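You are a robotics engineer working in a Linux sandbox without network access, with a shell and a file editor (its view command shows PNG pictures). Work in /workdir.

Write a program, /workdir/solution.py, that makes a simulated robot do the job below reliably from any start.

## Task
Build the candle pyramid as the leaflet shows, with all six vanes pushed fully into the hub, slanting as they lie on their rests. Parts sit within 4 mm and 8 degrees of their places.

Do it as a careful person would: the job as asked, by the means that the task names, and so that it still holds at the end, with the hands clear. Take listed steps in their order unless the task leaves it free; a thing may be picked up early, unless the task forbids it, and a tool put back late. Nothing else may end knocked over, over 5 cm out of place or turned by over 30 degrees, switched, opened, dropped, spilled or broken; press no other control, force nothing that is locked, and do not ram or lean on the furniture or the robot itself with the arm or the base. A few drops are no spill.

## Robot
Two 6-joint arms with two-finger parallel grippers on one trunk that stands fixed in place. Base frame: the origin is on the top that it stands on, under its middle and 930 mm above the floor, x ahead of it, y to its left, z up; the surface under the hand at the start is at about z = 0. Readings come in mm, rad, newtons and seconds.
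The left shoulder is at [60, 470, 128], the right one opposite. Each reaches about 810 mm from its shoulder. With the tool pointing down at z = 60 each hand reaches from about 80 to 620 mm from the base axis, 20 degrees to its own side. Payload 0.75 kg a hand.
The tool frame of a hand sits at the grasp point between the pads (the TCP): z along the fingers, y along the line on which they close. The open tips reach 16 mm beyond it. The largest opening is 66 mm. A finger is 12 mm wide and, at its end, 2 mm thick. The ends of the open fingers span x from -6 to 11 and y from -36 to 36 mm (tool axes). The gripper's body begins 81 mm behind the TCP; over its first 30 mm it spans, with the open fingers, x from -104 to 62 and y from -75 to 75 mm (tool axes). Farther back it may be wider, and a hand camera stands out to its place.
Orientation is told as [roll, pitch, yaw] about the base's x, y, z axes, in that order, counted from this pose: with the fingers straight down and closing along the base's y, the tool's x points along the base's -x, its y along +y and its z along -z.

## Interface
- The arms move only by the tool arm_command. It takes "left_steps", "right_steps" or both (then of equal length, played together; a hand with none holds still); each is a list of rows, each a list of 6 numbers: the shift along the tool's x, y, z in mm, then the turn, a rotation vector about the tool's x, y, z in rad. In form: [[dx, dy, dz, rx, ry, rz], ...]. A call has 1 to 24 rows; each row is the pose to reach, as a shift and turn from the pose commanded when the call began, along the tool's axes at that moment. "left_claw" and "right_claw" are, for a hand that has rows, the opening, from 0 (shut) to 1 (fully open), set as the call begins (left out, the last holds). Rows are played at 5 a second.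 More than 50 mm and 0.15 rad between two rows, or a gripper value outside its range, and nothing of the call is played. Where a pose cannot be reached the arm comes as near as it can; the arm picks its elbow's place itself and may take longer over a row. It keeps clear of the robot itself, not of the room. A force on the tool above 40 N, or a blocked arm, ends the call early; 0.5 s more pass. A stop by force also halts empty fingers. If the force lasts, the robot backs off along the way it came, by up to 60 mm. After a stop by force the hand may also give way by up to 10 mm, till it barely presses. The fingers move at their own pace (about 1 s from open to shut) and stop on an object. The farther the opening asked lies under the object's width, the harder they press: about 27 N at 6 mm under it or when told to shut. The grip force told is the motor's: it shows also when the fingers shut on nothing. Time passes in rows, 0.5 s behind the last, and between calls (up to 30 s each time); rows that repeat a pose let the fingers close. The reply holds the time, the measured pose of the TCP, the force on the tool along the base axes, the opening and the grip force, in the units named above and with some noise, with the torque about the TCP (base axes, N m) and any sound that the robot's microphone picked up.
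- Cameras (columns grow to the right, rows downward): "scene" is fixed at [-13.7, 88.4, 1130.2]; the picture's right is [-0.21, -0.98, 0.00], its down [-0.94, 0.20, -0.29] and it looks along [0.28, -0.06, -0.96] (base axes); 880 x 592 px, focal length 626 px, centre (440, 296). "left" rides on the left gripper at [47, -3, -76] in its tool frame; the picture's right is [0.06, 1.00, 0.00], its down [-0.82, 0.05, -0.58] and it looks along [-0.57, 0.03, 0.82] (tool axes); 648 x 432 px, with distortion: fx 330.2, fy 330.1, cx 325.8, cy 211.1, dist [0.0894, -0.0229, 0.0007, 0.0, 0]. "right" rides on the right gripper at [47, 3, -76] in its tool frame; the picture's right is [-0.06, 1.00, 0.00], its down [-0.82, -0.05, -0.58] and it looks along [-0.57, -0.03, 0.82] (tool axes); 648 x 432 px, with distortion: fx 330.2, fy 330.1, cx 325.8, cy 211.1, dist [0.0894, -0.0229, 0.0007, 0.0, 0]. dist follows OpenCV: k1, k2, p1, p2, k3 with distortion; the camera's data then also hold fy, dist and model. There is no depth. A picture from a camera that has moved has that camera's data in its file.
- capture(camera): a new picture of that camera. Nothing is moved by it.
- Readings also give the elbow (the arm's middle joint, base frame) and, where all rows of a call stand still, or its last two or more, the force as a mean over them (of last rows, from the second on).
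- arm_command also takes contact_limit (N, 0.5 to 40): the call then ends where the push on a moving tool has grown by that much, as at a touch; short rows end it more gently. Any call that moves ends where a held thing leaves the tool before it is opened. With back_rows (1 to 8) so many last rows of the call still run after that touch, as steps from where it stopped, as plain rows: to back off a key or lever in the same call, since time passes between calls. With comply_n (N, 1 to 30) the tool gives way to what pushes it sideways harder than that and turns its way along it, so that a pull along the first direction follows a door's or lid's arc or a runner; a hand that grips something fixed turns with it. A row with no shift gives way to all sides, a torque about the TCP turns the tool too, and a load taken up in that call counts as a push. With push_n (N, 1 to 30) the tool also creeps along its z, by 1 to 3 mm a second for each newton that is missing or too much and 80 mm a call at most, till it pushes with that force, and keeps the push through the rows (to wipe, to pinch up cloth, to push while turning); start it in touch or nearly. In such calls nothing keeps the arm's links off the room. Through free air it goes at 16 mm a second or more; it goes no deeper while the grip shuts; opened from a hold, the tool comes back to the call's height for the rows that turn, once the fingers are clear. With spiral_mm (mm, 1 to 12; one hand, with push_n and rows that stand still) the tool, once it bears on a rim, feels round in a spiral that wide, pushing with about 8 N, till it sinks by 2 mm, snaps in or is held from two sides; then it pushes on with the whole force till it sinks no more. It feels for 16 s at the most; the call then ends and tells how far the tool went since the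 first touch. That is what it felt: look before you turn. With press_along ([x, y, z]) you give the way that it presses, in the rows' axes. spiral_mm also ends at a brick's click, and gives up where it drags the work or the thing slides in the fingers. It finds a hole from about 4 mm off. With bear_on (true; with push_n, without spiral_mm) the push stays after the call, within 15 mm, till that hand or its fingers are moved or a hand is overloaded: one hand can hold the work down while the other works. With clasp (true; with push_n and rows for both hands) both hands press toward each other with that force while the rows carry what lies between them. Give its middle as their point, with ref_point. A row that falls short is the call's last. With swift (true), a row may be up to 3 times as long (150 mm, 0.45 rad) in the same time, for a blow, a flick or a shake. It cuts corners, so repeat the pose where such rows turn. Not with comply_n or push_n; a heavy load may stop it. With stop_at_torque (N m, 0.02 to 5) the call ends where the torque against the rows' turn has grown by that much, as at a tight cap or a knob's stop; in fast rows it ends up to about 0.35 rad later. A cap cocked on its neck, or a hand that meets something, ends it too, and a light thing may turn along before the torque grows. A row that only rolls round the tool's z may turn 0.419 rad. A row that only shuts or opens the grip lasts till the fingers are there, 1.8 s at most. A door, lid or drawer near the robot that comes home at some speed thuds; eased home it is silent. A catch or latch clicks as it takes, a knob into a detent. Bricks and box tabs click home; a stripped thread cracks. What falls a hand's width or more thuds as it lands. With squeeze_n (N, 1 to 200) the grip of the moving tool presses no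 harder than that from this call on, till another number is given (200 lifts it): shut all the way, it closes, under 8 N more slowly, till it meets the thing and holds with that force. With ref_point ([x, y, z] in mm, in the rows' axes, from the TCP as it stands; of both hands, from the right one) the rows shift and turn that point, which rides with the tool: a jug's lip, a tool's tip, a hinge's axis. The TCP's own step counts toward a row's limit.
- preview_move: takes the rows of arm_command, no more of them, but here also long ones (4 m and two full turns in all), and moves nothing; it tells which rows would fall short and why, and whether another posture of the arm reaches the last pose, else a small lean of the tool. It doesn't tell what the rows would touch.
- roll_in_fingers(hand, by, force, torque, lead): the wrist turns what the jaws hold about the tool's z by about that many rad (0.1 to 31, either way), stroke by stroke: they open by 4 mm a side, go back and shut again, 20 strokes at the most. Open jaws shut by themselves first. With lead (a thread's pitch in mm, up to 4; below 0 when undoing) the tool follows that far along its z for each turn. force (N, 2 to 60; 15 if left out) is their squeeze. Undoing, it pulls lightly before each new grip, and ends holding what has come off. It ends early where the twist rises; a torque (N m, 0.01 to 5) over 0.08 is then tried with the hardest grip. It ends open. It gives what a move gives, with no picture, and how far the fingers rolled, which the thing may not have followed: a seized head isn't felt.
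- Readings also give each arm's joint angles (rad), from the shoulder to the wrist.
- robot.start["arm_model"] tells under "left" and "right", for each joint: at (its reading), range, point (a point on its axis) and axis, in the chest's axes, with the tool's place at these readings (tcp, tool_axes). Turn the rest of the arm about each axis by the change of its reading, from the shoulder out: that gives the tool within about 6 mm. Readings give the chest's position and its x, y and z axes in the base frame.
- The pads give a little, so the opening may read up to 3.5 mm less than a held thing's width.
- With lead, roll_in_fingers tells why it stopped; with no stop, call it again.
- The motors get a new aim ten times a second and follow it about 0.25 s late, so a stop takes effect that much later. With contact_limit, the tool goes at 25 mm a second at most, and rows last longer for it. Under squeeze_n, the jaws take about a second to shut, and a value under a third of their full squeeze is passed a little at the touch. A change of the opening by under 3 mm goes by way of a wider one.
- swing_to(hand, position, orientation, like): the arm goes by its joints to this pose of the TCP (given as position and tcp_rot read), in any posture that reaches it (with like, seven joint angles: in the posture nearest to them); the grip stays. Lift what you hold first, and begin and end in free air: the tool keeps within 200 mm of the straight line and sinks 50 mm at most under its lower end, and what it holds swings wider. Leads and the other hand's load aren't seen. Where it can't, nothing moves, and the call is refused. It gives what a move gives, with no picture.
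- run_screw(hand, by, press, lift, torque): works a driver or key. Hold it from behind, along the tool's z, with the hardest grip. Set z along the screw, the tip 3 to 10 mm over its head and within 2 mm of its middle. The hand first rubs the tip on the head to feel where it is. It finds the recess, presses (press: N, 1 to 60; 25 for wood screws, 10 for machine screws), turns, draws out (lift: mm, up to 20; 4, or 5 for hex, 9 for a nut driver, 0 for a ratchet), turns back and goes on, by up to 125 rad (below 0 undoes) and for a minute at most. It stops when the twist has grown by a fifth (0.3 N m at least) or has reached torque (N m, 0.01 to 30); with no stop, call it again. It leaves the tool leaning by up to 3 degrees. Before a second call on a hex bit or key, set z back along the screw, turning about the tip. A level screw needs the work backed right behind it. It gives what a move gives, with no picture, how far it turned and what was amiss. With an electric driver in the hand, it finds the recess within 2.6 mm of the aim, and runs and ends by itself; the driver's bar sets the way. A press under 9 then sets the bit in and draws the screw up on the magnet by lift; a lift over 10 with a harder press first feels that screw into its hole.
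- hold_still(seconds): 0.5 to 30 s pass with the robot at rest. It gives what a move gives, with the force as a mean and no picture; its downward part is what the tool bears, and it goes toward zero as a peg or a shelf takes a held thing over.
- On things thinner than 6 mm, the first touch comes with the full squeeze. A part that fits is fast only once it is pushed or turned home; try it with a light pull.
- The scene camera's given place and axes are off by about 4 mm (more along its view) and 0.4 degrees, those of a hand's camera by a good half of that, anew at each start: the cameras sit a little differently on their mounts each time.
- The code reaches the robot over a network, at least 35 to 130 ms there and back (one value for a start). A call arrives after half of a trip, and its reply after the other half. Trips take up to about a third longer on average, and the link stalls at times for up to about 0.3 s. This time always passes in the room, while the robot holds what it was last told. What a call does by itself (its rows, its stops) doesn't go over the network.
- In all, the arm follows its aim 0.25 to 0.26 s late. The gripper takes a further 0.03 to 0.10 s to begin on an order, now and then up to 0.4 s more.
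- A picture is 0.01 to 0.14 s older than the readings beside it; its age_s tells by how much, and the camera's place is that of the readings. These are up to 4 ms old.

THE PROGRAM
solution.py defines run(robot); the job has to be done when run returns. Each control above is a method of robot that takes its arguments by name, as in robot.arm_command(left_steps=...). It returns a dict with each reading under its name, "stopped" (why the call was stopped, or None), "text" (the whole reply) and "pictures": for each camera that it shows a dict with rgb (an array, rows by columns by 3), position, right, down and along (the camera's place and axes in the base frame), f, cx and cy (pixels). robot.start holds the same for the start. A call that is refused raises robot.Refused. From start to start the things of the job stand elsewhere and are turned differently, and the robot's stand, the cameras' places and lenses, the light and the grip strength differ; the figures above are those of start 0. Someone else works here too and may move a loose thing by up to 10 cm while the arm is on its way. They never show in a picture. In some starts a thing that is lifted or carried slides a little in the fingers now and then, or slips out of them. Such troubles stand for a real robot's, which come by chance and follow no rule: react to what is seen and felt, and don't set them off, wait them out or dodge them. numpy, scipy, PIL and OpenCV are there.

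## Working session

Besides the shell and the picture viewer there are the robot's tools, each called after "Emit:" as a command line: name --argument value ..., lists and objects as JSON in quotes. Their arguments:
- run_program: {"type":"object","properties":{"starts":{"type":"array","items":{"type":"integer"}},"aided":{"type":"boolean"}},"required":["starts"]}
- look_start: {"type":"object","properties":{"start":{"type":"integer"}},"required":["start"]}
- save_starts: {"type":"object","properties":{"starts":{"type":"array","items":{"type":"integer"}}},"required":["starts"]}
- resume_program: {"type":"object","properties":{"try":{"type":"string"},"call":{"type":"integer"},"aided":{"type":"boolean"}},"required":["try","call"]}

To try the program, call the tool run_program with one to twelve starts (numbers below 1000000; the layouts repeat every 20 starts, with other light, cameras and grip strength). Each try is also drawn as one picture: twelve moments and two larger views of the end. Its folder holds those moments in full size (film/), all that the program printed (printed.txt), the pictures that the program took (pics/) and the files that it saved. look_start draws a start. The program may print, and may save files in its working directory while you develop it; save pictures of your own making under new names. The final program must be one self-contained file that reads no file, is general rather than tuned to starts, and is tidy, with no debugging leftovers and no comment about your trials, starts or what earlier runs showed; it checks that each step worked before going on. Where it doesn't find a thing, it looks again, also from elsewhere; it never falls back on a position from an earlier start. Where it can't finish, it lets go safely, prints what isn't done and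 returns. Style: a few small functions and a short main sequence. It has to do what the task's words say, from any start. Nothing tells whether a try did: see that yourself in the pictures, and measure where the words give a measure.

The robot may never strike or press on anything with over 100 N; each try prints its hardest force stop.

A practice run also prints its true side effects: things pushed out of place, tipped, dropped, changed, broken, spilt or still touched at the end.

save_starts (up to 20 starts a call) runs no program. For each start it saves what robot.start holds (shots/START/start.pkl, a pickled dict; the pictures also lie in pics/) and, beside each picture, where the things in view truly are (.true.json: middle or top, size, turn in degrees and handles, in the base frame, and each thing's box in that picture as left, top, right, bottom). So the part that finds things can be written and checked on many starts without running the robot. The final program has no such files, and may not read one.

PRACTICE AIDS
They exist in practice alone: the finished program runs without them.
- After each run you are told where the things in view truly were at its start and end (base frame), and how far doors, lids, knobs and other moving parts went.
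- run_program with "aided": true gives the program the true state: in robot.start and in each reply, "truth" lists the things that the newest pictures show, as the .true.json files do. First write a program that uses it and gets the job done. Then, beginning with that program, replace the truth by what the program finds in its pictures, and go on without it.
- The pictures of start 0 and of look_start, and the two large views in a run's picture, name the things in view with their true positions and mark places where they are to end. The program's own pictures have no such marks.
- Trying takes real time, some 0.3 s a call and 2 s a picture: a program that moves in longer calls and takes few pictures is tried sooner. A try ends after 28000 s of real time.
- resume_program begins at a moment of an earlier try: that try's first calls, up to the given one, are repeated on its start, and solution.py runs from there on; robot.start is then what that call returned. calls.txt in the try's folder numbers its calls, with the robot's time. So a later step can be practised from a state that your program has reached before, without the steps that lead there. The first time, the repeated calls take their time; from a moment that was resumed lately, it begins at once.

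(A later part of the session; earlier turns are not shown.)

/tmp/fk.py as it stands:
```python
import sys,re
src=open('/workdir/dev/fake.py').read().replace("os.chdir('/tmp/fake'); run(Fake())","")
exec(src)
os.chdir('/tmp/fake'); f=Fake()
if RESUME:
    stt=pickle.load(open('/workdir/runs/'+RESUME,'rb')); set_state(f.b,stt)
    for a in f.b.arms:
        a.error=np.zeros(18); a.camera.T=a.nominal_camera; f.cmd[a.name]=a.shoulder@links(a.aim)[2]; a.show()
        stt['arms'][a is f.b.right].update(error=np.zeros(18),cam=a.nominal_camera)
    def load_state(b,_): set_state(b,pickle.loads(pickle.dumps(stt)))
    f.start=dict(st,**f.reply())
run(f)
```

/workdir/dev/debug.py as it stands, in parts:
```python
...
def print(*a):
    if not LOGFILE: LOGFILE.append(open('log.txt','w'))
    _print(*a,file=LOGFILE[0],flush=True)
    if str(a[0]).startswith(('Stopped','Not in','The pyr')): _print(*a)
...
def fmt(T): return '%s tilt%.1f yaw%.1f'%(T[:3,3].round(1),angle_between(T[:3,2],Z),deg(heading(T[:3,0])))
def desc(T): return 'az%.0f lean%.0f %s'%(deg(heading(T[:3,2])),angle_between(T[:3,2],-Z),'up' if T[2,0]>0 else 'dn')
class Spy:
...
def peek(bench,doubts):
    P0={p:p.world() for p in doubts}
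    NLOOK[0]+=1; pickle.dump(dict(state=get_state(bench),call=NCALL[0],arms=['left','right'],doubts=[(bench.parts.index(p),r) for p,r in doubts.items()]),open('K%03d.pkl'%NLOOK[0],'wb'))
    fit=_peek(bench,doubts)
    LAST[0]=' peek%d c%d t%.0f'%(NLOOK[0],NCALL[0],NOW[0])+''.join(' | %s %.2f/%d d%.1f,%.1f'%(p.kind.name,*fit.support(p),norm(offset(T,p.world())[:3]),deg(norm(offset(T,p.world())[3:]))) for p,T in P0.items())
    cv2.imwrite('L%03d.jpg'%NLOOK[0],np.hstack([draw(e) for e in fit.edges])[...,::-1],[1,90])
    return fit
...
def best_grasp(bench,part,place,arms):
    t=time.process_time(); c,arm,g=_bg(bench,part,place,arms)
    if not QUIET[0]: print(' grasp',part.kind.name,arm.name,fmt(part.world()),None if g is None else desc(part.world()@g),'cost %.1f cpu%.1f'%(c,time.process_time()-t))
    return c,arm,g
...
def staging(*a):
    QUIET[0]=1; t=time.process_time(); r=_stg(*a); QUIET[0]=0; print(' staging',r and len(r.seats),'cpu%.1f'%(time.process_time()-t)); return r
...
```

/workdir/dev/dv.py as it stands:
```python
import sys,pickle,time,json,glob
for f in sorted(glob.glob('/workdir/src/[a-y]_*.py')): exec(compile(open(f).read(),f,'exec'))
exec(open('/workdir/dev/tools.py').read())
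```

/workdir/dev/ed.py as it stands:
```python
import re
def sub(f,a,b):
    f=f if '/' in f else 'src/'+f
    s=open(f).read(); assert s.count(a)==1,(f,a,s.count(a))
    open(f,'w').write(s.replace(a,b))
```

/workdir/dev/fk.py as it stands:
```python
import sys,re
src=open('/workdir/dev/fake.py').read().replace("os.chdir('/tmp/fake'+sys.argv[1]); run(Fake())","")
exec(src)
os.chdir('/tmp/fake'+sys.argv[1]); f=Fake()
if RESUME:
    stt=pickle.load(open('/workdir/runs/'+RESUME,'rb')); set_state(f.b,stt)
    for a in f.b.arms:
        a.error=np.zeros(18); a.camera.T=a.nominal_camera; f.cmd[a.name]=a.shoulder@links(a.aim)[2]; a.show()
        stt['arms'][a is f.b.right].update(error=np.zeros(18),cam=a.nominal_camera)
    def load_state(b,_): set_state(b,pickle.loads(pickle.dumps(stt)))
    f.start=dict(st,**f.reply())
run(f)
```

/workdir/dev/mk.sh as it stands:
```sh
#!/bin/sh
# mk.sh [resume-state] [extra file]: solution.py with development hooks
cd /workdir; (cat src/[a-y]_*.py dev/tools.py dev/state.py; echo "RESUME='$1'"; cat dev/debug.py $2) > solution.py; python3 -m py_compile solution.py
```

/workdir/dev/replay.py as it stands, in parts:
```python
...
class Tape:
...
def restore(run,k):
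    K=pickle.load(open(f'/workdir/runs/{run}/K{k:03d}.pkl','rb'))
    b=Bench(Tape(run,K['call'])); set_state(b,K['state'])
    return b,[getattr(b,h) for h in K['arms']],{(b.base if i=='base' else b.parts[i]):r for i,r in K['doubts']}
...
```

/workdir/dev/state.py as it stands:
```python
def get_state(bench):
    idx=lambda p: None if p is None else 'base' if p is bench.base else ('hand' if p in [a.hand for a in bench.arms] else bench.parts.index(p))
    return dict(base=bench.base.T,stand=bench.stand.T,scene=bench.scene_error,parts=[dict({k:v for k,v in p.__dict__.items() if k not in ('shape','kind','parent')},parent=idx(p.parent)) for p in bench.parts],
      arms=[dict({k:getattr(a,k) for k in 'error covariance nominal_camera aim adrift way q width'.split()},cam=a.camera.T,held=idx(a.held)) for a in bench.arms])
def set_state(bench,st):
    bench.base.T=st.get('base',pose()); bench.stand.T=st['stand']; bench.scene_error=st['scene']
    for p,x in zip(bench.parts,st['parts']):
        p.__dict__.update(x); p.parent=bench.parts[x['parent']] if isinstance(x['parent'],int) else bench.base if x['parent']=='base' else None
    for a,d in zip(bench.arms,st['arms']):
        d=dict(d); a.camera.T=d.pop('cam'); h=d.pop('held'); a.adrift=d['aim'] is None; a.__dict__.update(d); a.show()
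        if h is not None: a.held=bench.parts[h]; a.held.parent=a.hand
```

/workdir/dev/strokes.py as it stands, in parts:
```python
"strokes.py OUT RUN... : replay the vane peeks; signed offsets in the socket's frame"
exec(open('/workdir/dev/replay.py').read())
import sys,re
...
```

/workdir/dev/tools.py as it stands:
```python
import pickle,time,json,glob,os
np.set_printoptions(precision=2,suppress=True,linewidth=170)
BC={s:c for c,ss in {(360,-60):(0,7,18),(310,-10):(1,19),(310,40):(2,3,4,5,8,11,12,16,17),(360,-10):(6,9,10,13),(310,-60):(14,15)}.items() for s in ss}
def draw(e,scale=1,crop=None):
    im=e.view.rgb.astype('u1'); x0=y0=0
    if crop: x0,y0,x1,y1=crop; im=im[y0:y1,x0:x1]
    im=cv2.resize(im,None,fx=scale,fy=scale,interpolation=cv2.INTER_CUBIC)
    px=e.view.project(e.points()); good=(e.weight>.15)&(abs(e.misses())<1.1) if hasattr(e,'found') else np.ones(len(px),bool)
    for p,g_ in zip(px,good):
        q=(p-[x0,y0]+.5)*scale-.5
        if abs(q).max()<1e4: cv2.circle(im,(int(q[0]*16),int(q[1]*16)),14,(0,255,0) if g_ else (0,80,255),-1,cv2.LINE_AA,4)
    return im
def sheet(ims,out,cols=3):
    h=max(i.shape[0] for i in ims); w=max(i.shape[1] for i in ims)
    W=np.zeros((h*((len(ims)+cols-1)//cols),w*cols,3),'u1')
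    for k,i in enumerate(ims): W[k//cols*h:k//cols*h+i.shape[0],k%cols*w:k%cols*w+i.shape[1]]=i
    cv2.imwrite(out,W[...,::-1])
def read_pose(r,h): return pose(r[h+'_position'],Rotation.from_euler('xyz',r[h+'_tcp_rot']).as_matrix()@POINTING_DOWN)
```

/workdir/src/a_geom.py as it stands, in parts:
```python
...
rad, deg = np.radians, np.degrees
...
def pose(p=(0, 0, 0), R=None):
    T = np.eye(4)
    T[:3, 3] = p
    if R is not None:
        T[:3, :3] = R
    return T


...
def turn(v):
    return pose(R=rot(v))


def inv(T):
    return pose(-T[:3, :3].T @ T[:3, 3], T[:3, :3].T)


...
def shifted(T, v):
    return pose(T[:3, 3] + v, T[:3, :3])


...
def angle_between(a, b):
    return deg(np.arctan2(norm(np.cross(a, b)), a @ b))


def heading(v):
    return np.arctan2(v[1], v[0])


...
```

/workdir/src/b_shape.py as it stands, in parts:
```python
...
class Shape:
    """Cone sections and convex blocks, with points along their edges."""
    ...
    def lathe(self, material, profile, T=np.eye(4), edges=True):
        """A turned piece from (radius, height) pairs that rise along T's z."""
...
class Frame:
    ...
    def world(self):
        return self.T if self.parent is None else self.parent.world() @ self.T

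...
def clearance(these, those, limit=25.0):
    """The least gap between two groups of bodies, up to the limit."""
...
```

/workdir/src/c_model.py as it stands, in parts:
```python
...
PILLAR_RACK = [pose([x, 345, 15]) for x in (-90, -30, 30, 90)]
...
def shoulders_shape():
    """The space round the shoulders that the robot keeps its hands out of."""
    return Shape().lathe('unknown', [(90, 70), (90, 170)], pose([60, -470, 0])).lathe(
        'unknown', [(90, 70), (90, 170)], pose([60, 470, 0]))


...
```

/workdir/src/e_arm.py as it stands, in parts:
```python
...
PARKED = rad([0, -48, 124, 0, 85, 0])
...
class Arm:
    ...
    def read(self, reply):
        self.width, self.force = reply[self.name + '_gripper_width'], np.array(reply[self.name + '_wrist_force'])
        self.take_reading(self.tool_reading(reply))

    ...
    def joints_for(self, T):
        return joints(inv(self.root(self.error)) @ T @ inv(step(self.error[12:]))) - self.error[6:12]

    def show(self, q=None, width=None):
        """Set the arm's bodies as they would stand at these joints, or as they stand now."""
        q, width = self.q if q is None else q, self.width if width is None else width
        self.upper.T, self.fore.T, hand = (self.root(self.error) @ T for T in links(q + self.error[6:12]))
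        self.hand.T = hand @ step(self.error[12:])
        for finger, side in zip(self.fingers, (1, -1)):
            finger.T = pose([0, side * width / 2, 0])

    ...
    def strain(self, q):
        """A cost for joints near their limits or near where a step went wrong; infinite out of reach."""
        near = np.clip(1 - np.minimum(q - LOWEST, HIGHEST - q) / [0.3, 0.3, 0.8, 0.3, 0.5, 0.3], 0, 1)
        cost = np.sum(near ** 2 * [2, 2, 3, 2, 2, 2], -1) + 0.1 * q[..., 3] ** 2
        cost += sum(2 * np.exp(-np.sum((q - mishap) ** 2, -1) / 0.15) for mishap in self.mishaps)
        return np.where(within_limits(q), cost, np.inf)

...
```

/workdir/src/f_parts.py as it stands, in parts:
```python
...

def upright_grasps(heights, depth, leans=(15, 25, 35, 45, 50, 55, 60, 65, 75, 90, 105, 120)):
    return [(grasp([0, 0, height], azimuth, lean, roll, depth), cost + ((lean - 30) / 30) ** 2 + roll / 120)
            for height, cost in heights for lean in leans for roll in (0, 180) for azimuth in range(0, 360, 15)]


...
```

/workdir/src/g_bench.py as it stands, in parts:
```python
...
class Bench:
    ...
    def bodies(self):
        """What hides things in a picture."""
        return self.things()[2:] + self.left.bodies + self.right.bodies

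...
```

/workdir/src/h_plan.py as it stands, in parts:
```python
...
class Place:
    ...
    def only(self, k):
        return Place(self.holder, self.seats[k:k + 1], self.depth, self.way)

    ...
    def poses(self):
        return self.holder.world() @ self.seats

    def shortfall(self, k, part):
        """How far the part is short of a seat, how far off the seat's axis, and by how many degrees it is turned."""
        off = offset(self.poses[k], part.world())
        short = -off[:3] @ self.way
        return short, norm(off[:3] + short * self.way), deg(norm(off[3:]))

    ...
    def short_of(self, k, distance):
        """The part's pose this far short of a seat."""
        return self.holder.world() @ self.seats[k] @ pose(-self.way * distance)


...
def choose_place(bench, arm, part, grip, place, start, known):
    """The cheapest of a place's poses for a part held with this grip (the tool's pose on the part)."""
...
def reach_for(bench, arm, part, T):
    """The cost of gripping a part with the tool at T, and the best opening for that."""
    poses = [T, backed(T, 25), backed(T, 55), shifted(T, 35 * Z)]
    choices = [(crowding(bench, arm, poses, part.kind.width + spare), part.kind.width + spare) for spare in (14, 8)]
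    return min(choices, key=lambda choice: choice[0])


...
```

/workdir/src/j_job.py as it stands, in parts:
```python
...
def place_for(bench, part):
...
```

```bash
cd /workdir; cat > /tmp/e.py <<'E'
exec(open('dev/ed.py').read())
sub('c_model.py','''    return Shape().lathe('unknown', [(90, 70), (90, 170)], pose([60, -470, 0])).lathe(
        'unknown', [(90, 70), (90, 170)], pose([60, 470, 0]))''','''    outline = [(107, 70), (107, 118), (86, 170)]
    return Shape().lathe('unknown', outline, pose([60, -470, 0])).lathe('unknown', outline, pose([60, 470, 0]))''')
E
python3 /tmp/e.py; cat > /tmp/k.py <<'E'
exec(open('/workdir/dev/replay.py').read())
def desc(T): return 'az%.0f lean%.0f %s'%(deg(heading(T[:3,2])),angle_between(T[:3,2],-Z),'up' if T[2,0]>0 else 'dn')
b=Bench(Tape('018_start70',0))
set_state(b,pickle.load(open('runs/018_start70/S0076.pkl','rb')))
for a in b.arms: a.q=PARKED; a.show()
part=b.parts[2]; part.sure=True; part.lying=part.T[:3,:3]; print(part.T[:3,3])
place=place_for(b,part)
t=time.time(); c,arm,g=best_grasp(b,part,place,b.arms); print('direct',c,arm.name,None if g is None else desc(part.T@g),time.time()-t)
st=staging(b,part,place,b.arms); print(len(st.seats),time.time()-t)
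c,arm,g=best_grasp(b,part,st,b.arms); print('stage',c,arm.name,None if g is None else desc(part.T@g),time.time()-t)
for f in ('S0213','S0327'):
    set_state(b,pickle.load(open(f'runs/018_start75/{f}.pkl','rb')))
    for a in b.arms: a.held=None; a.q=PARKED; a.show()
    for part in [p for p in b.pillars if not p.fitted]:
        part.parent=None; part.T=PILLAR_RACK[b.pillars.index(part)]; part.found=True
    for part in [p for p in b.pillars if not p.fitted]:
        place=place_for(b,part); c,arm,g=best_grasp(b,part,place,b.arms)
        k,_=choose_place(b,arm,part,g,place,arm.joints_for(part.T@g),{})
        print(f,b.parts.index(part),'%.1f'%c,arm.name,desc(part.T@g),'->',place.poses[k][:2,3].round(),desc(place.poses[k]@g),deg(arm.joints_for(place.short_of(k,55)@g)).round())
        part.T=place.seats[k]; part.parent=b.base; part.fitted=True
E
OMP_NUM_THREADS=1 python3 /tmp/k.py; W=200 dev/ev.sh 018_start75 | grep pil | head -16
```

```text
[-166.05 -366.58    9.04]
direct inf left None 1.1921119689941406
16 15.653534412384033
stage 21.096012896147705 right az-178 lean30 up 18.620768308639526
S0213 5 4.1 left az45 lean25 dn -> [60. 60.] az-60 lean25 dn [-56.  26.  70.  -1.  61.   7.]
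S0213 6 4.0 left az60 lean45 dn -> [-60. -60.] az-45 lean45 dn [-79.  31.  70.  35.  47. -49.]
S0213 7 3.5 left az45 lean35 dn -> [-60.  60.] az-30 lean35 dn [-77.  15.  90.  33.  55. -59.]
S0213 8 4.2 left az-120 lean60 dn -> [ 60. -60.] az-105 lean60 dn [-50.  45.  44. -54.  63.  73.]
S0327 8 4.2 left az-120 lean60 dn -> [ 60. -60.] az-105 lean60 dn [-50.  45.  44. -54.  62.  73.]
pil5 c213 t309: laz180/lean35/dn g18.4 <the left arm cannot reach>
pil5 c222 t334: <the left arm cannot reach>
pil5 c224 t337: <the left arm cannot reach>
pil5 c226 t340: <staging aside> <no place to lay the pillar down>
pil5 c226 t340: > 9.7 5.1 0.9 T0.4
pil6 c249 t366: laz-165/lean35/dn g18.0 <the left arm cannot reach>
pil6 c258 t391: <the left arm cannot reach>
pil6 c260 t394: <the left arm cannot reach>
pil6 c262 t397: <staging aside> <no place to lay the pillar down>
pil6 c262 t397: > 6.3 0.0 T0.1
pil7 c282 t418: laz-150/lean35/dn g18.7 <the left arm cannot reach>
pil7 c291 t441: <the left arm cannot reach>
pil7 c293 t444: <the left arm cannot reach>
pil7 c295 t447: <staging aside> <no place to lay the pillar down>
pil7 c295 t447: > 10.3 9.9 > 9.4 4.9 0.2 T0.3
pil8 c327 t481: laz-135/lean35/dn g18.2 <the left arm cannot reach>
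```

```bash
cd /workdir; ls shots | tr '\n' ' '; cat dev/plan.py; W=200 dev/ev.sh 017_start50 018_start70 | grep -E "^(#|sin)" | cut -c1-220
```

```text
0 1 10 11 12 13 14 15 16 17 18 19 2 3 4 5 6 7 8 9 "Offline: grasp planning on the true layouts."
import sys,os,glob
src=''.join(open(f).read() for f in sorted(glob.glob('/workdir/src/[a-y]_*.py')))+open('/workdir/dev/tools.py').read(); exec(compile(src,'solution.py','exec'))
class R0:
    def __init__(s,st): s.start=st
def true_bench(s):
    st=pickle.load(open(f'/workdir/shots/{s}/start.pkl','rb')); b=Bench(R0(st)); b.stand.T=pose(-np.r_[BC[s],0]); tr={}
    for c in ('scene','left','right'):
        for t in json.load(open(f'/workdir/shots/{s}/pics/000_{c}.true.json'))['things']: tr[t['name'],tuple(t['centre'])]=t
    for name,ps in (('green turntable',[b.turntable]),('vane hub',[b.hub]),('carol singer',b.singers)):
        for p,t in zip(ps,[t for t in tr.values() if t['name']==name]):
            R=rot(rad(t['yaw'])*Z)@rot(rad(t['tilt'])*Y); p.T=pose(np.array(t['centre'])-np.r_[BC[s],0]-R@(sum(p.kind.shape.bounds)/2),R); p.found=p.sure=True
    for a in b.arms: a.q=PARKED.copy(); a.show()
    return b
def desc(T): return 'az%.0f lean%.0f %s'%(deg(heading(T[:3,2])),angle_between(T[:3,2],-Z),'up' if T[2,0]>0 else 'dn')
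def seat(b,p,place,k):
    p.parent=None; p.T=place.poses[k]; p.fitted=True; p.ride(place.holder)
if __name__=='__main__':
  for s in map(int,sys.argv[1:]):
    b=true_bench(s); out=f'{s}:'
    for p in [b.turntable,*sorted(b.singers,key=lambda p:p.T[2,2])]+([*b.pillars,b.cross,b.hub,*b.vanes] if os.environ.get('ALL') else []):
        if not p.found: continue
        place=place_for(b,p); t=time.time()
        arms=[b.right] if p.kind is VANE else b.arms; c,a,g=best_grasp(b,p,place,arms)
        if c>AWKWARD:
            p.lying=p.T[:3,:3]; t1=time.time(); sp=staging(b,p,place,arms); t2=time.time(); c1,a,g=best_grasp(b,p,sp,b.arms); out+=f' [STAGE {c:.1f} n{len(sp.seats)} c{c1:.1f} t{t1-t:.0f},{t2-t1:.0f},{time.time()-t2:.0f}'
            if g is not None:
                G=p.world()@g; p.found=False; k,_=choose_place(b,a,p,g,sp,a.joints_for(G),{}); p.found=True; p.T=sp.poses[k]; out+=f' {desc(G)} to {p.middle().round()}]'
                c,a,g=best_grasp(b,p,place,arms)
        if g is None: k=0; out+=f' | {p.kind.name[:3]} NONE {p.middle().round()}'
        else:
            G=p.world()@g; p.found=False; k,_=choose_place(b,a,p,g,place,a.joints_for(G),{}); p.found=True
            out+=f' | {p.kind.name[:3]} {a.name[0]} {c:.1f}'+(f' ({desc(G)}>{desc(place.poses[k]@g)})' if p.kind in (SINGER,HUB,TURNTABLE) else '')
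        seat(b,p,place,k)
        if p.kind is VANE:
            f=free_seats(b.hub,SOCKETS,b.vanes)
            if f: b.hub.T=turn(min([turn_to_face(b,(b.hub.world()@T)[:3,0]) for T in f],key=lambda a:abs(a-.2))*Z)@b.hub.T
    print(out,flush=True)
#### 017_start50
sin2 c65 t99: raz90/lean16/up g18.4 > 6.0 3.6 0.5 T0.3
sin3 c101 t153: lNONE <staging 16 cpu11.1> lNONE <no grasp for the singer>
sin4 c106 t160: laz-61/lean34/dn g18.6 > 2.8 -0.0 T0.3
sin3 c139 t224: lNONE <staging 16 cpu10.3> lNONE <no grasp for the singer>
sin3 c142 t224: lNONE <staging 16 cpu10.5> lNONE <no grasp for the singer>
sin3 c145 t224: lNONE <staging 16 cpu11.0> lNONE <no grasp for the singer>
sin3 c148 t224: lNONE <staging 16 cpu11.2> lNONE <no grasp for the singer>
sin3 c151 t224: lNONE <staging 16 cpu11.0> lNONE <no grasp for the singer>
sin3 c154 t224: lNONE <staging 16 cpu11.0> lNONE <no grasp for the singer>
sin3 c157 t224: lNONE <staging 16 cpu10.8> lNONE <no grasp for the singer>
sin3 c160 t224: lNONE <staging 16 cpu11.1> lNONE <no grasp for the singer>
sin3 c163 t224: lNONE <staging 16 cpu11.8> lNONE <no grasp for the singer>
sin3 c166 t224: lNONE <staging 16 cpu12.2> lNONE <no grasp for the singer>
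sin3 c169 t224: lNONE <staging 16 cpu11.9> lNONE <no grasp for the singer>
sin3 c172 t224: lNONE <staging 16 cpu11.4> lNONE <no grasp for the singer>
sin3 c175 t224: lNONE <staging 16 cpu11.1> lNONE <no grasp for the singer>
sin3 c178 t224: lNONE <staging 16 cpu10.8> lNONE <no grasp for the singer>
sin3 c181 t224: lNONE <staging 16 cpu10.8> lNONE <no grasp for the singer>
sin3 c184 t224: lNONE <staging 16 cpu10.9> lNONE <no grasp for the singer>
sin3 c187 t224: lNONE <staging 16 cpu10.9> lNONE <no grasp for the singer>
sin3 c190 t224: lNONE <staging 16 cpu11.1> lNONE <no grasp for the singer>
sin3 c193 t224: lNONE <staging 16 cpu11.1> lNONE <no grasp for the singer> <Stopped: the singer step could not be finished> <Not in place: 1 x hub, 1 x singer, 4 x pillar, 1 x>
#### 018_start70
sin2 c65 t95: lNONE <staging 16 cpu12.7> raz-179/lean17/up !75 ["right hand (row 2: the arm would meet the robot's body; short by 4.0 m <the right arm was stopped: a pose was out of reach>
sin3 c76 t128: raz90/lean15/up <the singer is not as it was seen>
sin4 c84 t138: laz-60/lean35/dn g18.6 > 4.0 0.5 T0.4
sin2 c118 t190: lNONE <staging 16 cpu11.2> raz-178/lean16/up !128 ["right hand (row 3: the arm would meet the robot's body; short by 5.0  <the right arm was stopped: a pose was out of reach>
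sin3 c129 t222: raz19/lean41/up g18.3 > 4.1 1.4 1.2 0.6 T0.4
sin2 c172 t285: lNONE <staging 16 cpu10.2> raz-125/lean19/dn !182 ["right hand (row 8: the arm would meet the robot's body; short by 5.0  <the right arm was stopped: a pose was out of reach>
sin2 c183 t320: lNONE <staging 16 cpu10.6> raz-179/lean16/up !194 ["right hand (row 2: the arm would meet the robot's body; short by 4.0  <the right arm was stopped: a pose was out of reach>
sin2 c195 t349: lNONE <staging 16 cpu10.2> raz179/lean19/up !206 ["right hand (row 3: the arm would meet the robot's body; short by 7.0  <the right arm was stopped: a pose was out of reach>
sin2 c207 t378: lNONE <staging 16 cpu10.7> raz179/lean19/up !218 ["right hand (row 3: the arm would meet the robot's body; short by 7.0  <the right arm was stopped: a pose was out of reach>
sin2 c219 t408: lNONE <staging 16 cpu10.8> raz179/lean19/up !230 ["right hand (row 3: the arm would meet the robot's body; short by 8.0  <the right arm was stopped: a pose was out of reach>
sin2 c231 t438: lNONE <staging 16 cpu10.8> raz180/lean34/dn g18.5 raz-59/lean24/up g18.5 > 4.0 0.5 T0.2 T0.3 T0.4 T0.4
```

```bash
cd /workdir; cat > /tmp/k.py <<'E'
exec(open('/workdir/dev/replay.py').read())
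def desc(T): return 'az%.0f lean%.0f %s'%(deg(heading(T[:3,2])),angle_between(T[:3,2],-Z),'up' if T[2,0]>0 else 'dn')
b=Bench(Tape('018_start70',0))
for f in ('S0076','S0231'):
  set_state(b,pickle.load(open(f'runs/018_start70/{f}.pkl','rb')))
  for a in b.arms: a.q=PARKED; a.show()
  part=b.parts[2]; arm=b.right; print(f,part.T[:3,3],part.T[:3,2],deg(arm.error[6:12]))
  G=part.world()@part.kind.grasps; q=arm.joints_for(G); st=arm.strain(q); rows=[]
  for k in np.where((st<np.inf)&(G[:,2,2]<-.35))[0]:
    c=reach_for(b,arm,part,G[k])[0]
    arm.show(q[k],34); cl=clearance(arm.bodies[2:4],[b.shoulders],50); arm.show()
    if c<np.inf or abs(cl)>0 and cl<8: rows.append((st[k]+c+part.kind.grasp_costs[k],desc(G[k]),st[k].round(1),round(c,1),part.kind.grasp_costs[k].round(1),round(cl,1),deg(q[k]).round()))
  for r in sorted(rows,key=lambda r:r[0])[:12]: print('%.1f'%r[0],*r[1:])
E
OMP_NUM_THREADS=1 python3 /tmp/k.py
```

```text
S0076 [-166.05 -366.58    9.04] [-1.   -0.03  0.01] [ 0.3   0.17 -0.23 -1.23 -0.25  0.76]
11.4 az-178 lean30 up 0.6 0.3 10.5 15.3 [ 23.  -0. 143.  13.  67.  13.]
inf az2 lean65 up 3.0 inf 0.0 -24.0 [132.  17. 168. -50.  61.   4.]
inf az-5 lean65 up 2.6 inf 0.0 -23.3 [126.  18. 165. -48.  64. -15.]
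inf az-12 lean68 up 2.1 inf 0.0 -23.4 [122.  21. 161. -46.  67. -32.]
inf az-5 lean65 dn 3.1 inf 1.5 -23.9 [125.  16. 165. -49.  65. 163.]
inf az-12 lean68 dn 2.1 inf 1.5 -23.9 [120.  19. 161. -47.  68. 147.]
inf az-9 lean56 up 2.7 inf 0.0 -23.7 [118.   5. 166. -48.  62. -27.]
inf az-18 lean60 up 2.1 inf 0.0 -23.1 [113.  11. 161. -45.  65. -43.]
inf az-25 lean66 up 1.6 inf 0.0 -22.9 [110.  18. 156. -42.  70. -56.]
inf az-9 lean56 dn 2.7 inf 1.5 -23.6 [116.   2. 166. -48.  63. 151.]
inf az-18 lean60 dn 2.1 inf 1.5 -23.7 [112.   9. 161. -45.  66. 136.]
inf az-25 lean66 dn 1.6 inf 1.5 -23.8 [109.  17. 156. -43.  71. 123.]
S0231 [-166.05 -366.88    8.84] [-1.   -0.03  0.01] [ 0.31  0.28 -0.11 -1.19 -0.41  0.77]
11.4 az-179 lean31 up 0.6 0.4 10.5 15.7 [ 23.  -0. 143.  13.  67.  13.]
inf az2 lean64 up 3.0 inf 0.0 -23.9 [133.  17. 169. -50.  61.   5.]
inf az-5 lean65 up 2.6 inf 0.0 -23.1 [127.  18. 165. -48.  64. -14.]
inf az-11 lean68 up 2.1 inf 0.0 -23.5 [122.  21. 161. -46.  67. -31.]
inf az-5 lean65 dn 3.2 inf 1.5 -24.0 [125.  16. 165. -49.  65. 164.]
inf az-11 lean68 dn 2.1 inf 1.5 -23.9 [120.  19. 161. -47.  68. 147.]
inf az-8 lean56 up 2.7 inf 0.0 -23.9 [118.   4. 166. -48.  62. -27.]
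inf az-18 lean59 up 2.1 inf 0.0 -23.1 [113.  10. 161. -45.  65. -43.]
inf az-25 lean65 up 1.6 inf 0.0 -23.1 [110.  18. 156. -42.  70. -56.]
inf az-8 lean56 dn 2.7 inf 1.5 -23.8 [116.   3. 166. -48.  62. 151.]
inf az-18 lean59 dn 2.1 inf 1.5 -23.7 [112.   9. 161. -45.  66. 136.]
inf az-25 lean65 dn 1.5 inf 1.5 -23.8 [109.  17. 156. -42.  71. 123.]
```

```bash
cd /workdir; cat > /tmp/e.py <<'E'
exec(open('dev/ed.py').read())
sub('f_parts.py','75, 90, 105, 120)','75, 90, 105, 120, 132)')
E
python3 /tmp/e.py; cat > /tmp/k.py <<'E'
exec(open('/workdir/dev/replay.py').read())
def desc(T): return 'az%.0f lean%.0f %s'%(deg(heading(T[:3,2])),angle_between(T[:3,2],-Z),'up' if T[2,0]>0 else 'dn')
b=Bench(Tape('018_start70',0)); rng=np.random.default_rng(0)
for n in range(8):
  set_state(b,pickle.load(open(f'runs/018_start70/S0076.pkl','rb')))
  b.right.error=b.right.error+np.r_[rng.normal(0,4,3),np.zeros(3),rad(rng.normal(0,1.5,6)),np.zeros(6)]
  for a in b.arms: a.q=PARKED; a.show()
  part=b.parts[2]; arm=b.right; part.T=shifted(part.T,rng.normal(0,5,3)*[1,1,0])@turn(rad(rng.normal(0,5))*X)
  G=part.world()@part.kind.grasps; q=arm.joints_for(G); st=arm.strain(q); rows=[]
  for k in np.where((st<np.inf)&(G[:,2,2]<-.35))[0]:
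    c=reach_for(b,arm,part,G[k])[0]
    if c<np.inf: rows.append((st[k]+c+part.kind.grasp_costs[k],desc(G[k])))
  print(len(rows),['%.1f %s'%r for r in sorted(rows)[:4]])
E
OMP_NUM_THREADS=1 python3 /tmp/k.py
```

```text
1 ['12.1 az-167 lean30 up']
1 ['11.5 az-179 lean30 up']
1 ['11.6 az178 lean30 up']
2 ['9.7 az-173 lean15 up', '11.5 az-172 lean30 up']
2 ['11.2 az180 lean30 dn', '11.8 az180 lean30 up']
2 ['11.7 az177 lean30 dn', '11.7 az177 lean30 up']
1 ['11.6 az-177 lean30 up']
2 ['11.4 az-173 lean30 dn', '11.5 az-173 lean30 up']
```

```bash
cd /workdir; grep -c "left the fingers" runs/0*/printed.txt | grep -v ":0"; grep -h "Setback" runs/01[678]*/printed.txt | sed -E 's/[0-9.]+//g' | sort | uniq -c | sort -rn | head -20
cat > /tmp/k.py <<'E'
exec(open('/workdir/dev/replay.py').read())
import re
n=bad=0
for run in ('018_start64','018_start68','018_start71','018_start74','018_start79','018_start70'):
    first=False
    for l in open(f'runs/{run}/printed.txt'):
        if 'run_in -' in l: first=True
        m=re.match(r' peek(\d+)',l)
        if m and first:
            first=False; b,arms,d=restore(run,int(m[1])); arm=[a for a in b.arms if a.held][0]; p=arm.held; place=place_for(b,p)
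            k=int(np.argmin([s[1]+.2*s[2] for s in [place.shortfall(k,p) for k in range(len(place.seats))]]))
            c=choose_place(b,arm,p,inv(p.T),place.only(k),arm.q,{})[1]; n+=1
            if c>4.5: bad+=1; print(run,m[1],p.kind.name,'%.1f'%c,deg(arm.q).round())
print(n,bad)
E
OMP_NUM_THREADS=1 python3 /tmp/k.py
```

```text
runs/017_start46/printed.txt:1
     79 Setback: no way to put the vane in
     42 Setback: a vane is not fully in after a push
     39 Setback: the vane does not go into its hole
     36 Setback: no grasp for the singer
     28 Setback: no place to lay the vane down
     20 Setback: the right arm cannot reach
     20 Setback: the left arm cannot reach
     17 Setback: the singer does not go into its hole
     10 Setback: the left arm was stopped: stopped in row  (left hand): the force on the tool passed its limit at  N (the readings are from after the stop); the commanded pose is now the measured one
      7 Setback: the right arm was stopped: a pose was out of reach
      7 Setback: no place to lay the pillar down
      4 Setback: the vane is not home in its seat
      3 Setback: the vane was not seen in the fingers
      3 Setback: the vane was not seen in front of its hole
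      3 Setback: the pillar is not as it was seen
      2 Setback: the right arm was stopped: stopped in row  (right hand): the force on the tool passed its limit at  N (the readings are from after the stop); the commanded pose is now the measured one
      2 Setback: no way to put the singer in
      2 Setback: no grasp for the vane
      1 Setback: the vane left the fingers
      1 Setback: the turntable does not go into its hole
018_start71 117 vane inf [ 65.  41.  36.  -3. 103.   0.]
151 1
```

```bash
cd /workdir; cat > dev/dry.sh <<'E'
#!/bin/sh
# dry.sh SECONDS START : dry run of solution.py on the stand-in
cd /workdir; mkdir -p runs/fake$2; OMP_NUM_THREADS=1 timeout $1 python3 -u dev/fk.py $2 > runs/fake$2/printed.txt 2>&1; cp /tmp/fake$2/log.txt runs/fake$2/; dev/ev.sh fake$2; tail -4 runs/fake$2/printed.txt | cut -c1-200
E
dev/mk.sh; (W=150 dev/dry.sh 560 0 > /tmp/d0.txt & W=150 dev/dry.sh 560 14 > /tmp/d1.txt; wait); cat /tmp/d0.txt /tmp/d1.txt
```

```text
#### fake0

tur0 c35 t41: raz109/lean36/dn g4.5 > 6.6 0.0 T-0.1
sin2 c65 t87: raz135/lean35/dn g18.5 > 4.0 0.0 T0.1
sin3 c97 t118: raz-106/lean25/dn g18.5 > 3.9 -0.0 T-0.0
sin4 c131 t160: raz0/lean35/dn g18.5 > 4.0 0.0 T0.1 T0.1 T-0.1 T-0.0
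pil5 c167 t195: laz45/lean35/dn g18.5 > 6.0 -0.0 T0.0
pil6 c194 t228: laz60/lean45/dn g18.5 > 6.0 0.0 T0.0
pil7 c221 t262: laz45/lean25/dn g18.5 > 6.0 0.0 T-0.0
pil8 c248 t293: laz-90/lean45/dn g18.5 > 5.7 0.0 T0.0 T0.3 T-0.0 T-0.1 T-0.0
cro9 c279 t329: laz-135/lean35/dn g24.5 > 34.3 26.1 18.0 9.9 1.7 0.1 T-0.0
hub1 c318 t369: raz-70/lean25/dn g13.9 > 10.5 2.6 0.1 T0.1
van10 c350 t405: raz90/lean20/dn g6.5 > 10.2 2.6 2.3 2.2 F3.2
pre10 c385 t439: F3.0 g0.0 T-0.0
rot10 c398 t453: T-0.1 g0.0 T-0.0 <swing left -2>
van11 c411 t472: raz90/lean20/dn g6.5 > 10.2 3.3 3.1 3.0 T0.2 F3.4
pre11 c446 t507: T-0.2 F3.2 g0.0 T-0.2 T0.2
rot11 c459 t521: T-0.2 T-0.0 g0.0 T0.2 T-0.1 <swing left -2>
van12 c472 t539: raz90/lean20/dn g6.5 > 10.3 3.6 3.4 3.0 T0.3 T-0.2 F4.5
pre12 c507 t574: T0.2 T0.1 F4.6 g0.0 T-0.2 T-0.2 T-0.1
rot12 c520 t588: T0.1 T0.0 T0.2 g0.0 T0.0 T-0.2 T0.1 <swing left -2>
van13 c533 t607: raz90/lean20/dn g6.5 > 10.6 2.8 2.3 2.7 T0.2 T-0.2 T-0.0 F3.3
pre13 c568 t641: T0.6 T0.0 T-0.5 F3.3 g0.0 T0.8 T0.2 T-0.2 T0.1
rot13 c581 t655: T0.7 T-0.1 T-0.1 T0.1 g0.0 T0.8 T-0.4 T-0.1 T0.0 <swing left -1>
van14 c594 t674: raz90/lean20/dn g6.5 > 10.7 2.7 2.0 2.3 T0.1 T-0.5 T-0.2 T-0.1 F3.0
pre14 c629 t708: T0.3 T-0.9 T-0.1 T-0.2 F3.0 g0.0 T0.1 T-1.3 T0.1 T-0.3 T0.1
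rot14 c642 t722: T-0.3 T-0.1 T-0.8 T0.3 T-0.0 g0.0 T0.5 T0.5 T-0.1 T0.1 T-0.2 <swing left -1>
van15 c655 t741: raz90/lean20/dn g6.5 > 10.3 2.3 1.7 1.4 T0.2 T0.8 T0.2 T0.0 T-0.2 F2.0
pre15 c690 t775: T0.8 T0.1 T-0.2 T0.2 T-0.2 F1.9 g0.0 T0.6 T-0.3 T-0.3 T0.1 T-0.1 T-0.3 T0.2 T0.7 T0.5 T0.4 T-0.2 T-0.0 <The pyramid is built.>
The pyramid is built.
#### fake14

tur0 c35 t43: laz5/lean25/dn g4.5 > 6.6 0.1 T0.1
sin2 c65 t85: raz89/lean39/up g18.5 > 4.0 -0.1 T-0.1
sin3 c97 t122: raz-90/lean40/up g18.5 > 4.0 0.0 T0.0
sin4 c129 t159: raz-60/lean35/dn g18.5 > 4.1 -0.0 T-0.1 T-0.1 T0.0 T-0.1
pil5 c166 t200: laz45/lean25/dn g18.5 > 6.0 0.0 T0.0
pil6 c194 t234: laz75/lean45/dn g18.5 > 6.0 0.0 T0.1
pil7 c221 t268: laz45/lean35/dn g18.5 > 6.0 0.0 T-0.0
pil8 c248 t298: laz-120/lean60/dn g18.5 > 6.0 0.0 T-0.0 T0.2 T0.3 T0.3 T0.1
cro9 c280 t339: laz45/lean25/dn g24.5 > 34.4 26.5 18.9 12.3 4.1 -0.0 T0.1
hub1 c320 t381: raz-48/lean15/dn g13.9 > 10.4 2.5 0.0 T-0.0
van10 c352 t418: raz90/lean20/dn g6.5 > 10.1 2.8 2.4 1.0 F2.6
pre10 c386 t451: F2.5 g0.0 T-0.3
rot10 c399 t464: T-0.1 g0.0 T0.0 <swing left -0>
van11 c412 t481: raz90/lean20/dn g6.5 > 10.2 3.0 2.7 2.6 T-0.0 F4.1
pre11 c447 t515: T0.1 F4.1 g0.0 T0.1 T-0.1
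rot11 c460 t529: T-0.2 T0.1 g0.0 T0.1 T-0.2 <swing left -0>
van12 c473 t548: raz90/lean20/dn g6.5 > 10.4 2.8 2.5 3.0 T0.3 T-0.0 F3.3
pre12 c508 t583: T-0.1 T0.1 F3.5 g0.0 T-0.3 T-0.3 T-0.2
rot12 c521 t597: T-0.3 T0.1 T0.0 g0.0 T-0.2 T0.0 T0.2 <swing left -0>
van13 c534 t615: raz90/lean20/dn g6.5 > 10.9 6.9 2.9 2.9 2.7 T0.0 T-0.1 T-0.1 F3.4
pre13 c572 t652: T-0.6 T0.3 T-0.1 F3.5 g0.0 T-1.2 T0.1 T-0.4 T-0.3
rot13 c585 t665: T-0.1 T-0.0 T0.1 T-0.0 g0.0 T-0.5 T-0.1 T0.2 T-0.0 <swing left 0>
van14 c598 t684: raz90/lean20/dn g6.5 > 10.4 2.8 2.6 2.3 T0.1 T0.1 T-0.1 T-0.1 F3.3
pre14 c633 t719: T-0.6 T-0.5 T0.1 T-0.1 F3.3 g0.0 T-0.9 T-1.3 T-0.1 T-0.4 T0.1
rot14 c646 t733: T0.6 T-0.2 T0.2 T-0.1 T0.1 g0.0 T0.4 T-0.5 T0.3 T0.1 T-0.1 <swing left 0>
van15 c659 t752: raz144/lean36/dn g6.5 > 10.4 2.8 1.9 2.1 T-0.1 T0.1 T0.5 T0.4 T-0.0 F3.3
pre15 c694 t786: T0.0 T-0.9 T0.5 T-0.1 T0.1 F3.6 g0.0 T0.3 T-1.6 T0.5 T-0.1 T0.2 T0.2 T-0.2 T0.5 T-0.3 T0.0 T-0.2 T0.3 <The pyramid is built.>
The pyramid is built.
```

```bash
cd /workdir; cat > /tmp/k.py <<'E'
exec(open('/workdir/dev/replay.py').read())
def desc(T): return 'az%.0f lean%.0f %s'%(deg(heading(T[:3,2])),angle_between(T[:3,2],-Z),'up' if T[2,0]>0 else 'dn')
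b=Bench(Tape('018_start74',0))
set_state(b,pickle.load(open('runs/018_start74/S0646.pkl','rb')))
part=b.parts[15]; arm=b.right; place=place_for(b,part)
G=part.world()@part.kind.grasps; q=arm.joints_for(G); st=arm.strain(q); rows=[]
for k in np.where((st<np.inf))[0]:
    c=reach_for(b,arm,part,G[k])[0]; part.found=False; c2=choose_place(b,arm,part,part.kind.grasps[k],place,q[k],{})[1]; part.found=True
    arm.show(q[k],22); cl=clearance(arm.bodies[2:4],[b.shoulders],50); arm.show()
    rows.append((st[k]+min(c,9)+min(c2,9)+part.kind.grasp_costs[k],desc(G[k]),st[k].round(1),round(c,1),round(c2,1),part.kind.grasp_costs[k].round(1),round(cl,1),deg(q[k]).round()))
for r in sorted(rows,key=lambda r:r[0])[:12]: print('%.1f'%r[0],*r[1:])
E
OMP_NUM_THREADS=1 python3 /tmp/k.py
```

```text
3.4 az152 lean33 dn 0.3 0.2 0.7 2.1 22.9 [ 14.  -0. 137.  25.  71. -83.]
3.4 az144 lean36 dn 0.4 0.4 0.7 2.0 18.1 [ 11.  -0. 138.  29.  71. -88.]
3.7 az137 lean38 dn 0.4 0.5 0.6 2.1 15.6 [  7.  -0. 140.  33.  71. -93.]
3.7 az161 lean31 dn 0.2 0.2 0.8 2.4 26.6 [ 18.   0. 135.  22.  72. -79.]
4.3 az131 lean41 dn 0.5 0.7 0.6 2.4 13.4 [  3.   0. 142.  36.  71. -98.]
4.6 az170 lean30 dn 0.2 0.3 1.2 3.0 30.6 [ 21.   1. 133.  18.  73. -74.]
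4.7 az90 lean5 dn 1.0 1.4 1.3 1.0 6.1 [ 34. -20. 149.   7.  49. -58.]
5.3 az126 lean45 dn 0.6 1.0 0.7 3.0 11.3 [  -0.    1.  143.   40.   71. -103.]
5.4 az0 lean0 dn 0.8 0.9 1.9 1.8 10.2 [ 38. -18. 147.   2.  51. -50.]
5.9 az-180 lean30 up 0.1 0.2 1.8 3.8 35.1 [ 25.   2. 132.  15.  74. -70.]
7.8 az137 lean38 up 0.4 0.8 2.5 4.1 12.0 [  6.  -0. 140.  32.  71.  87.]
8.2 az131 lean41 up 0.5 1.0 2.3 4.4 9.4 [  3.   1. 142.  36.  71.  81.]
```

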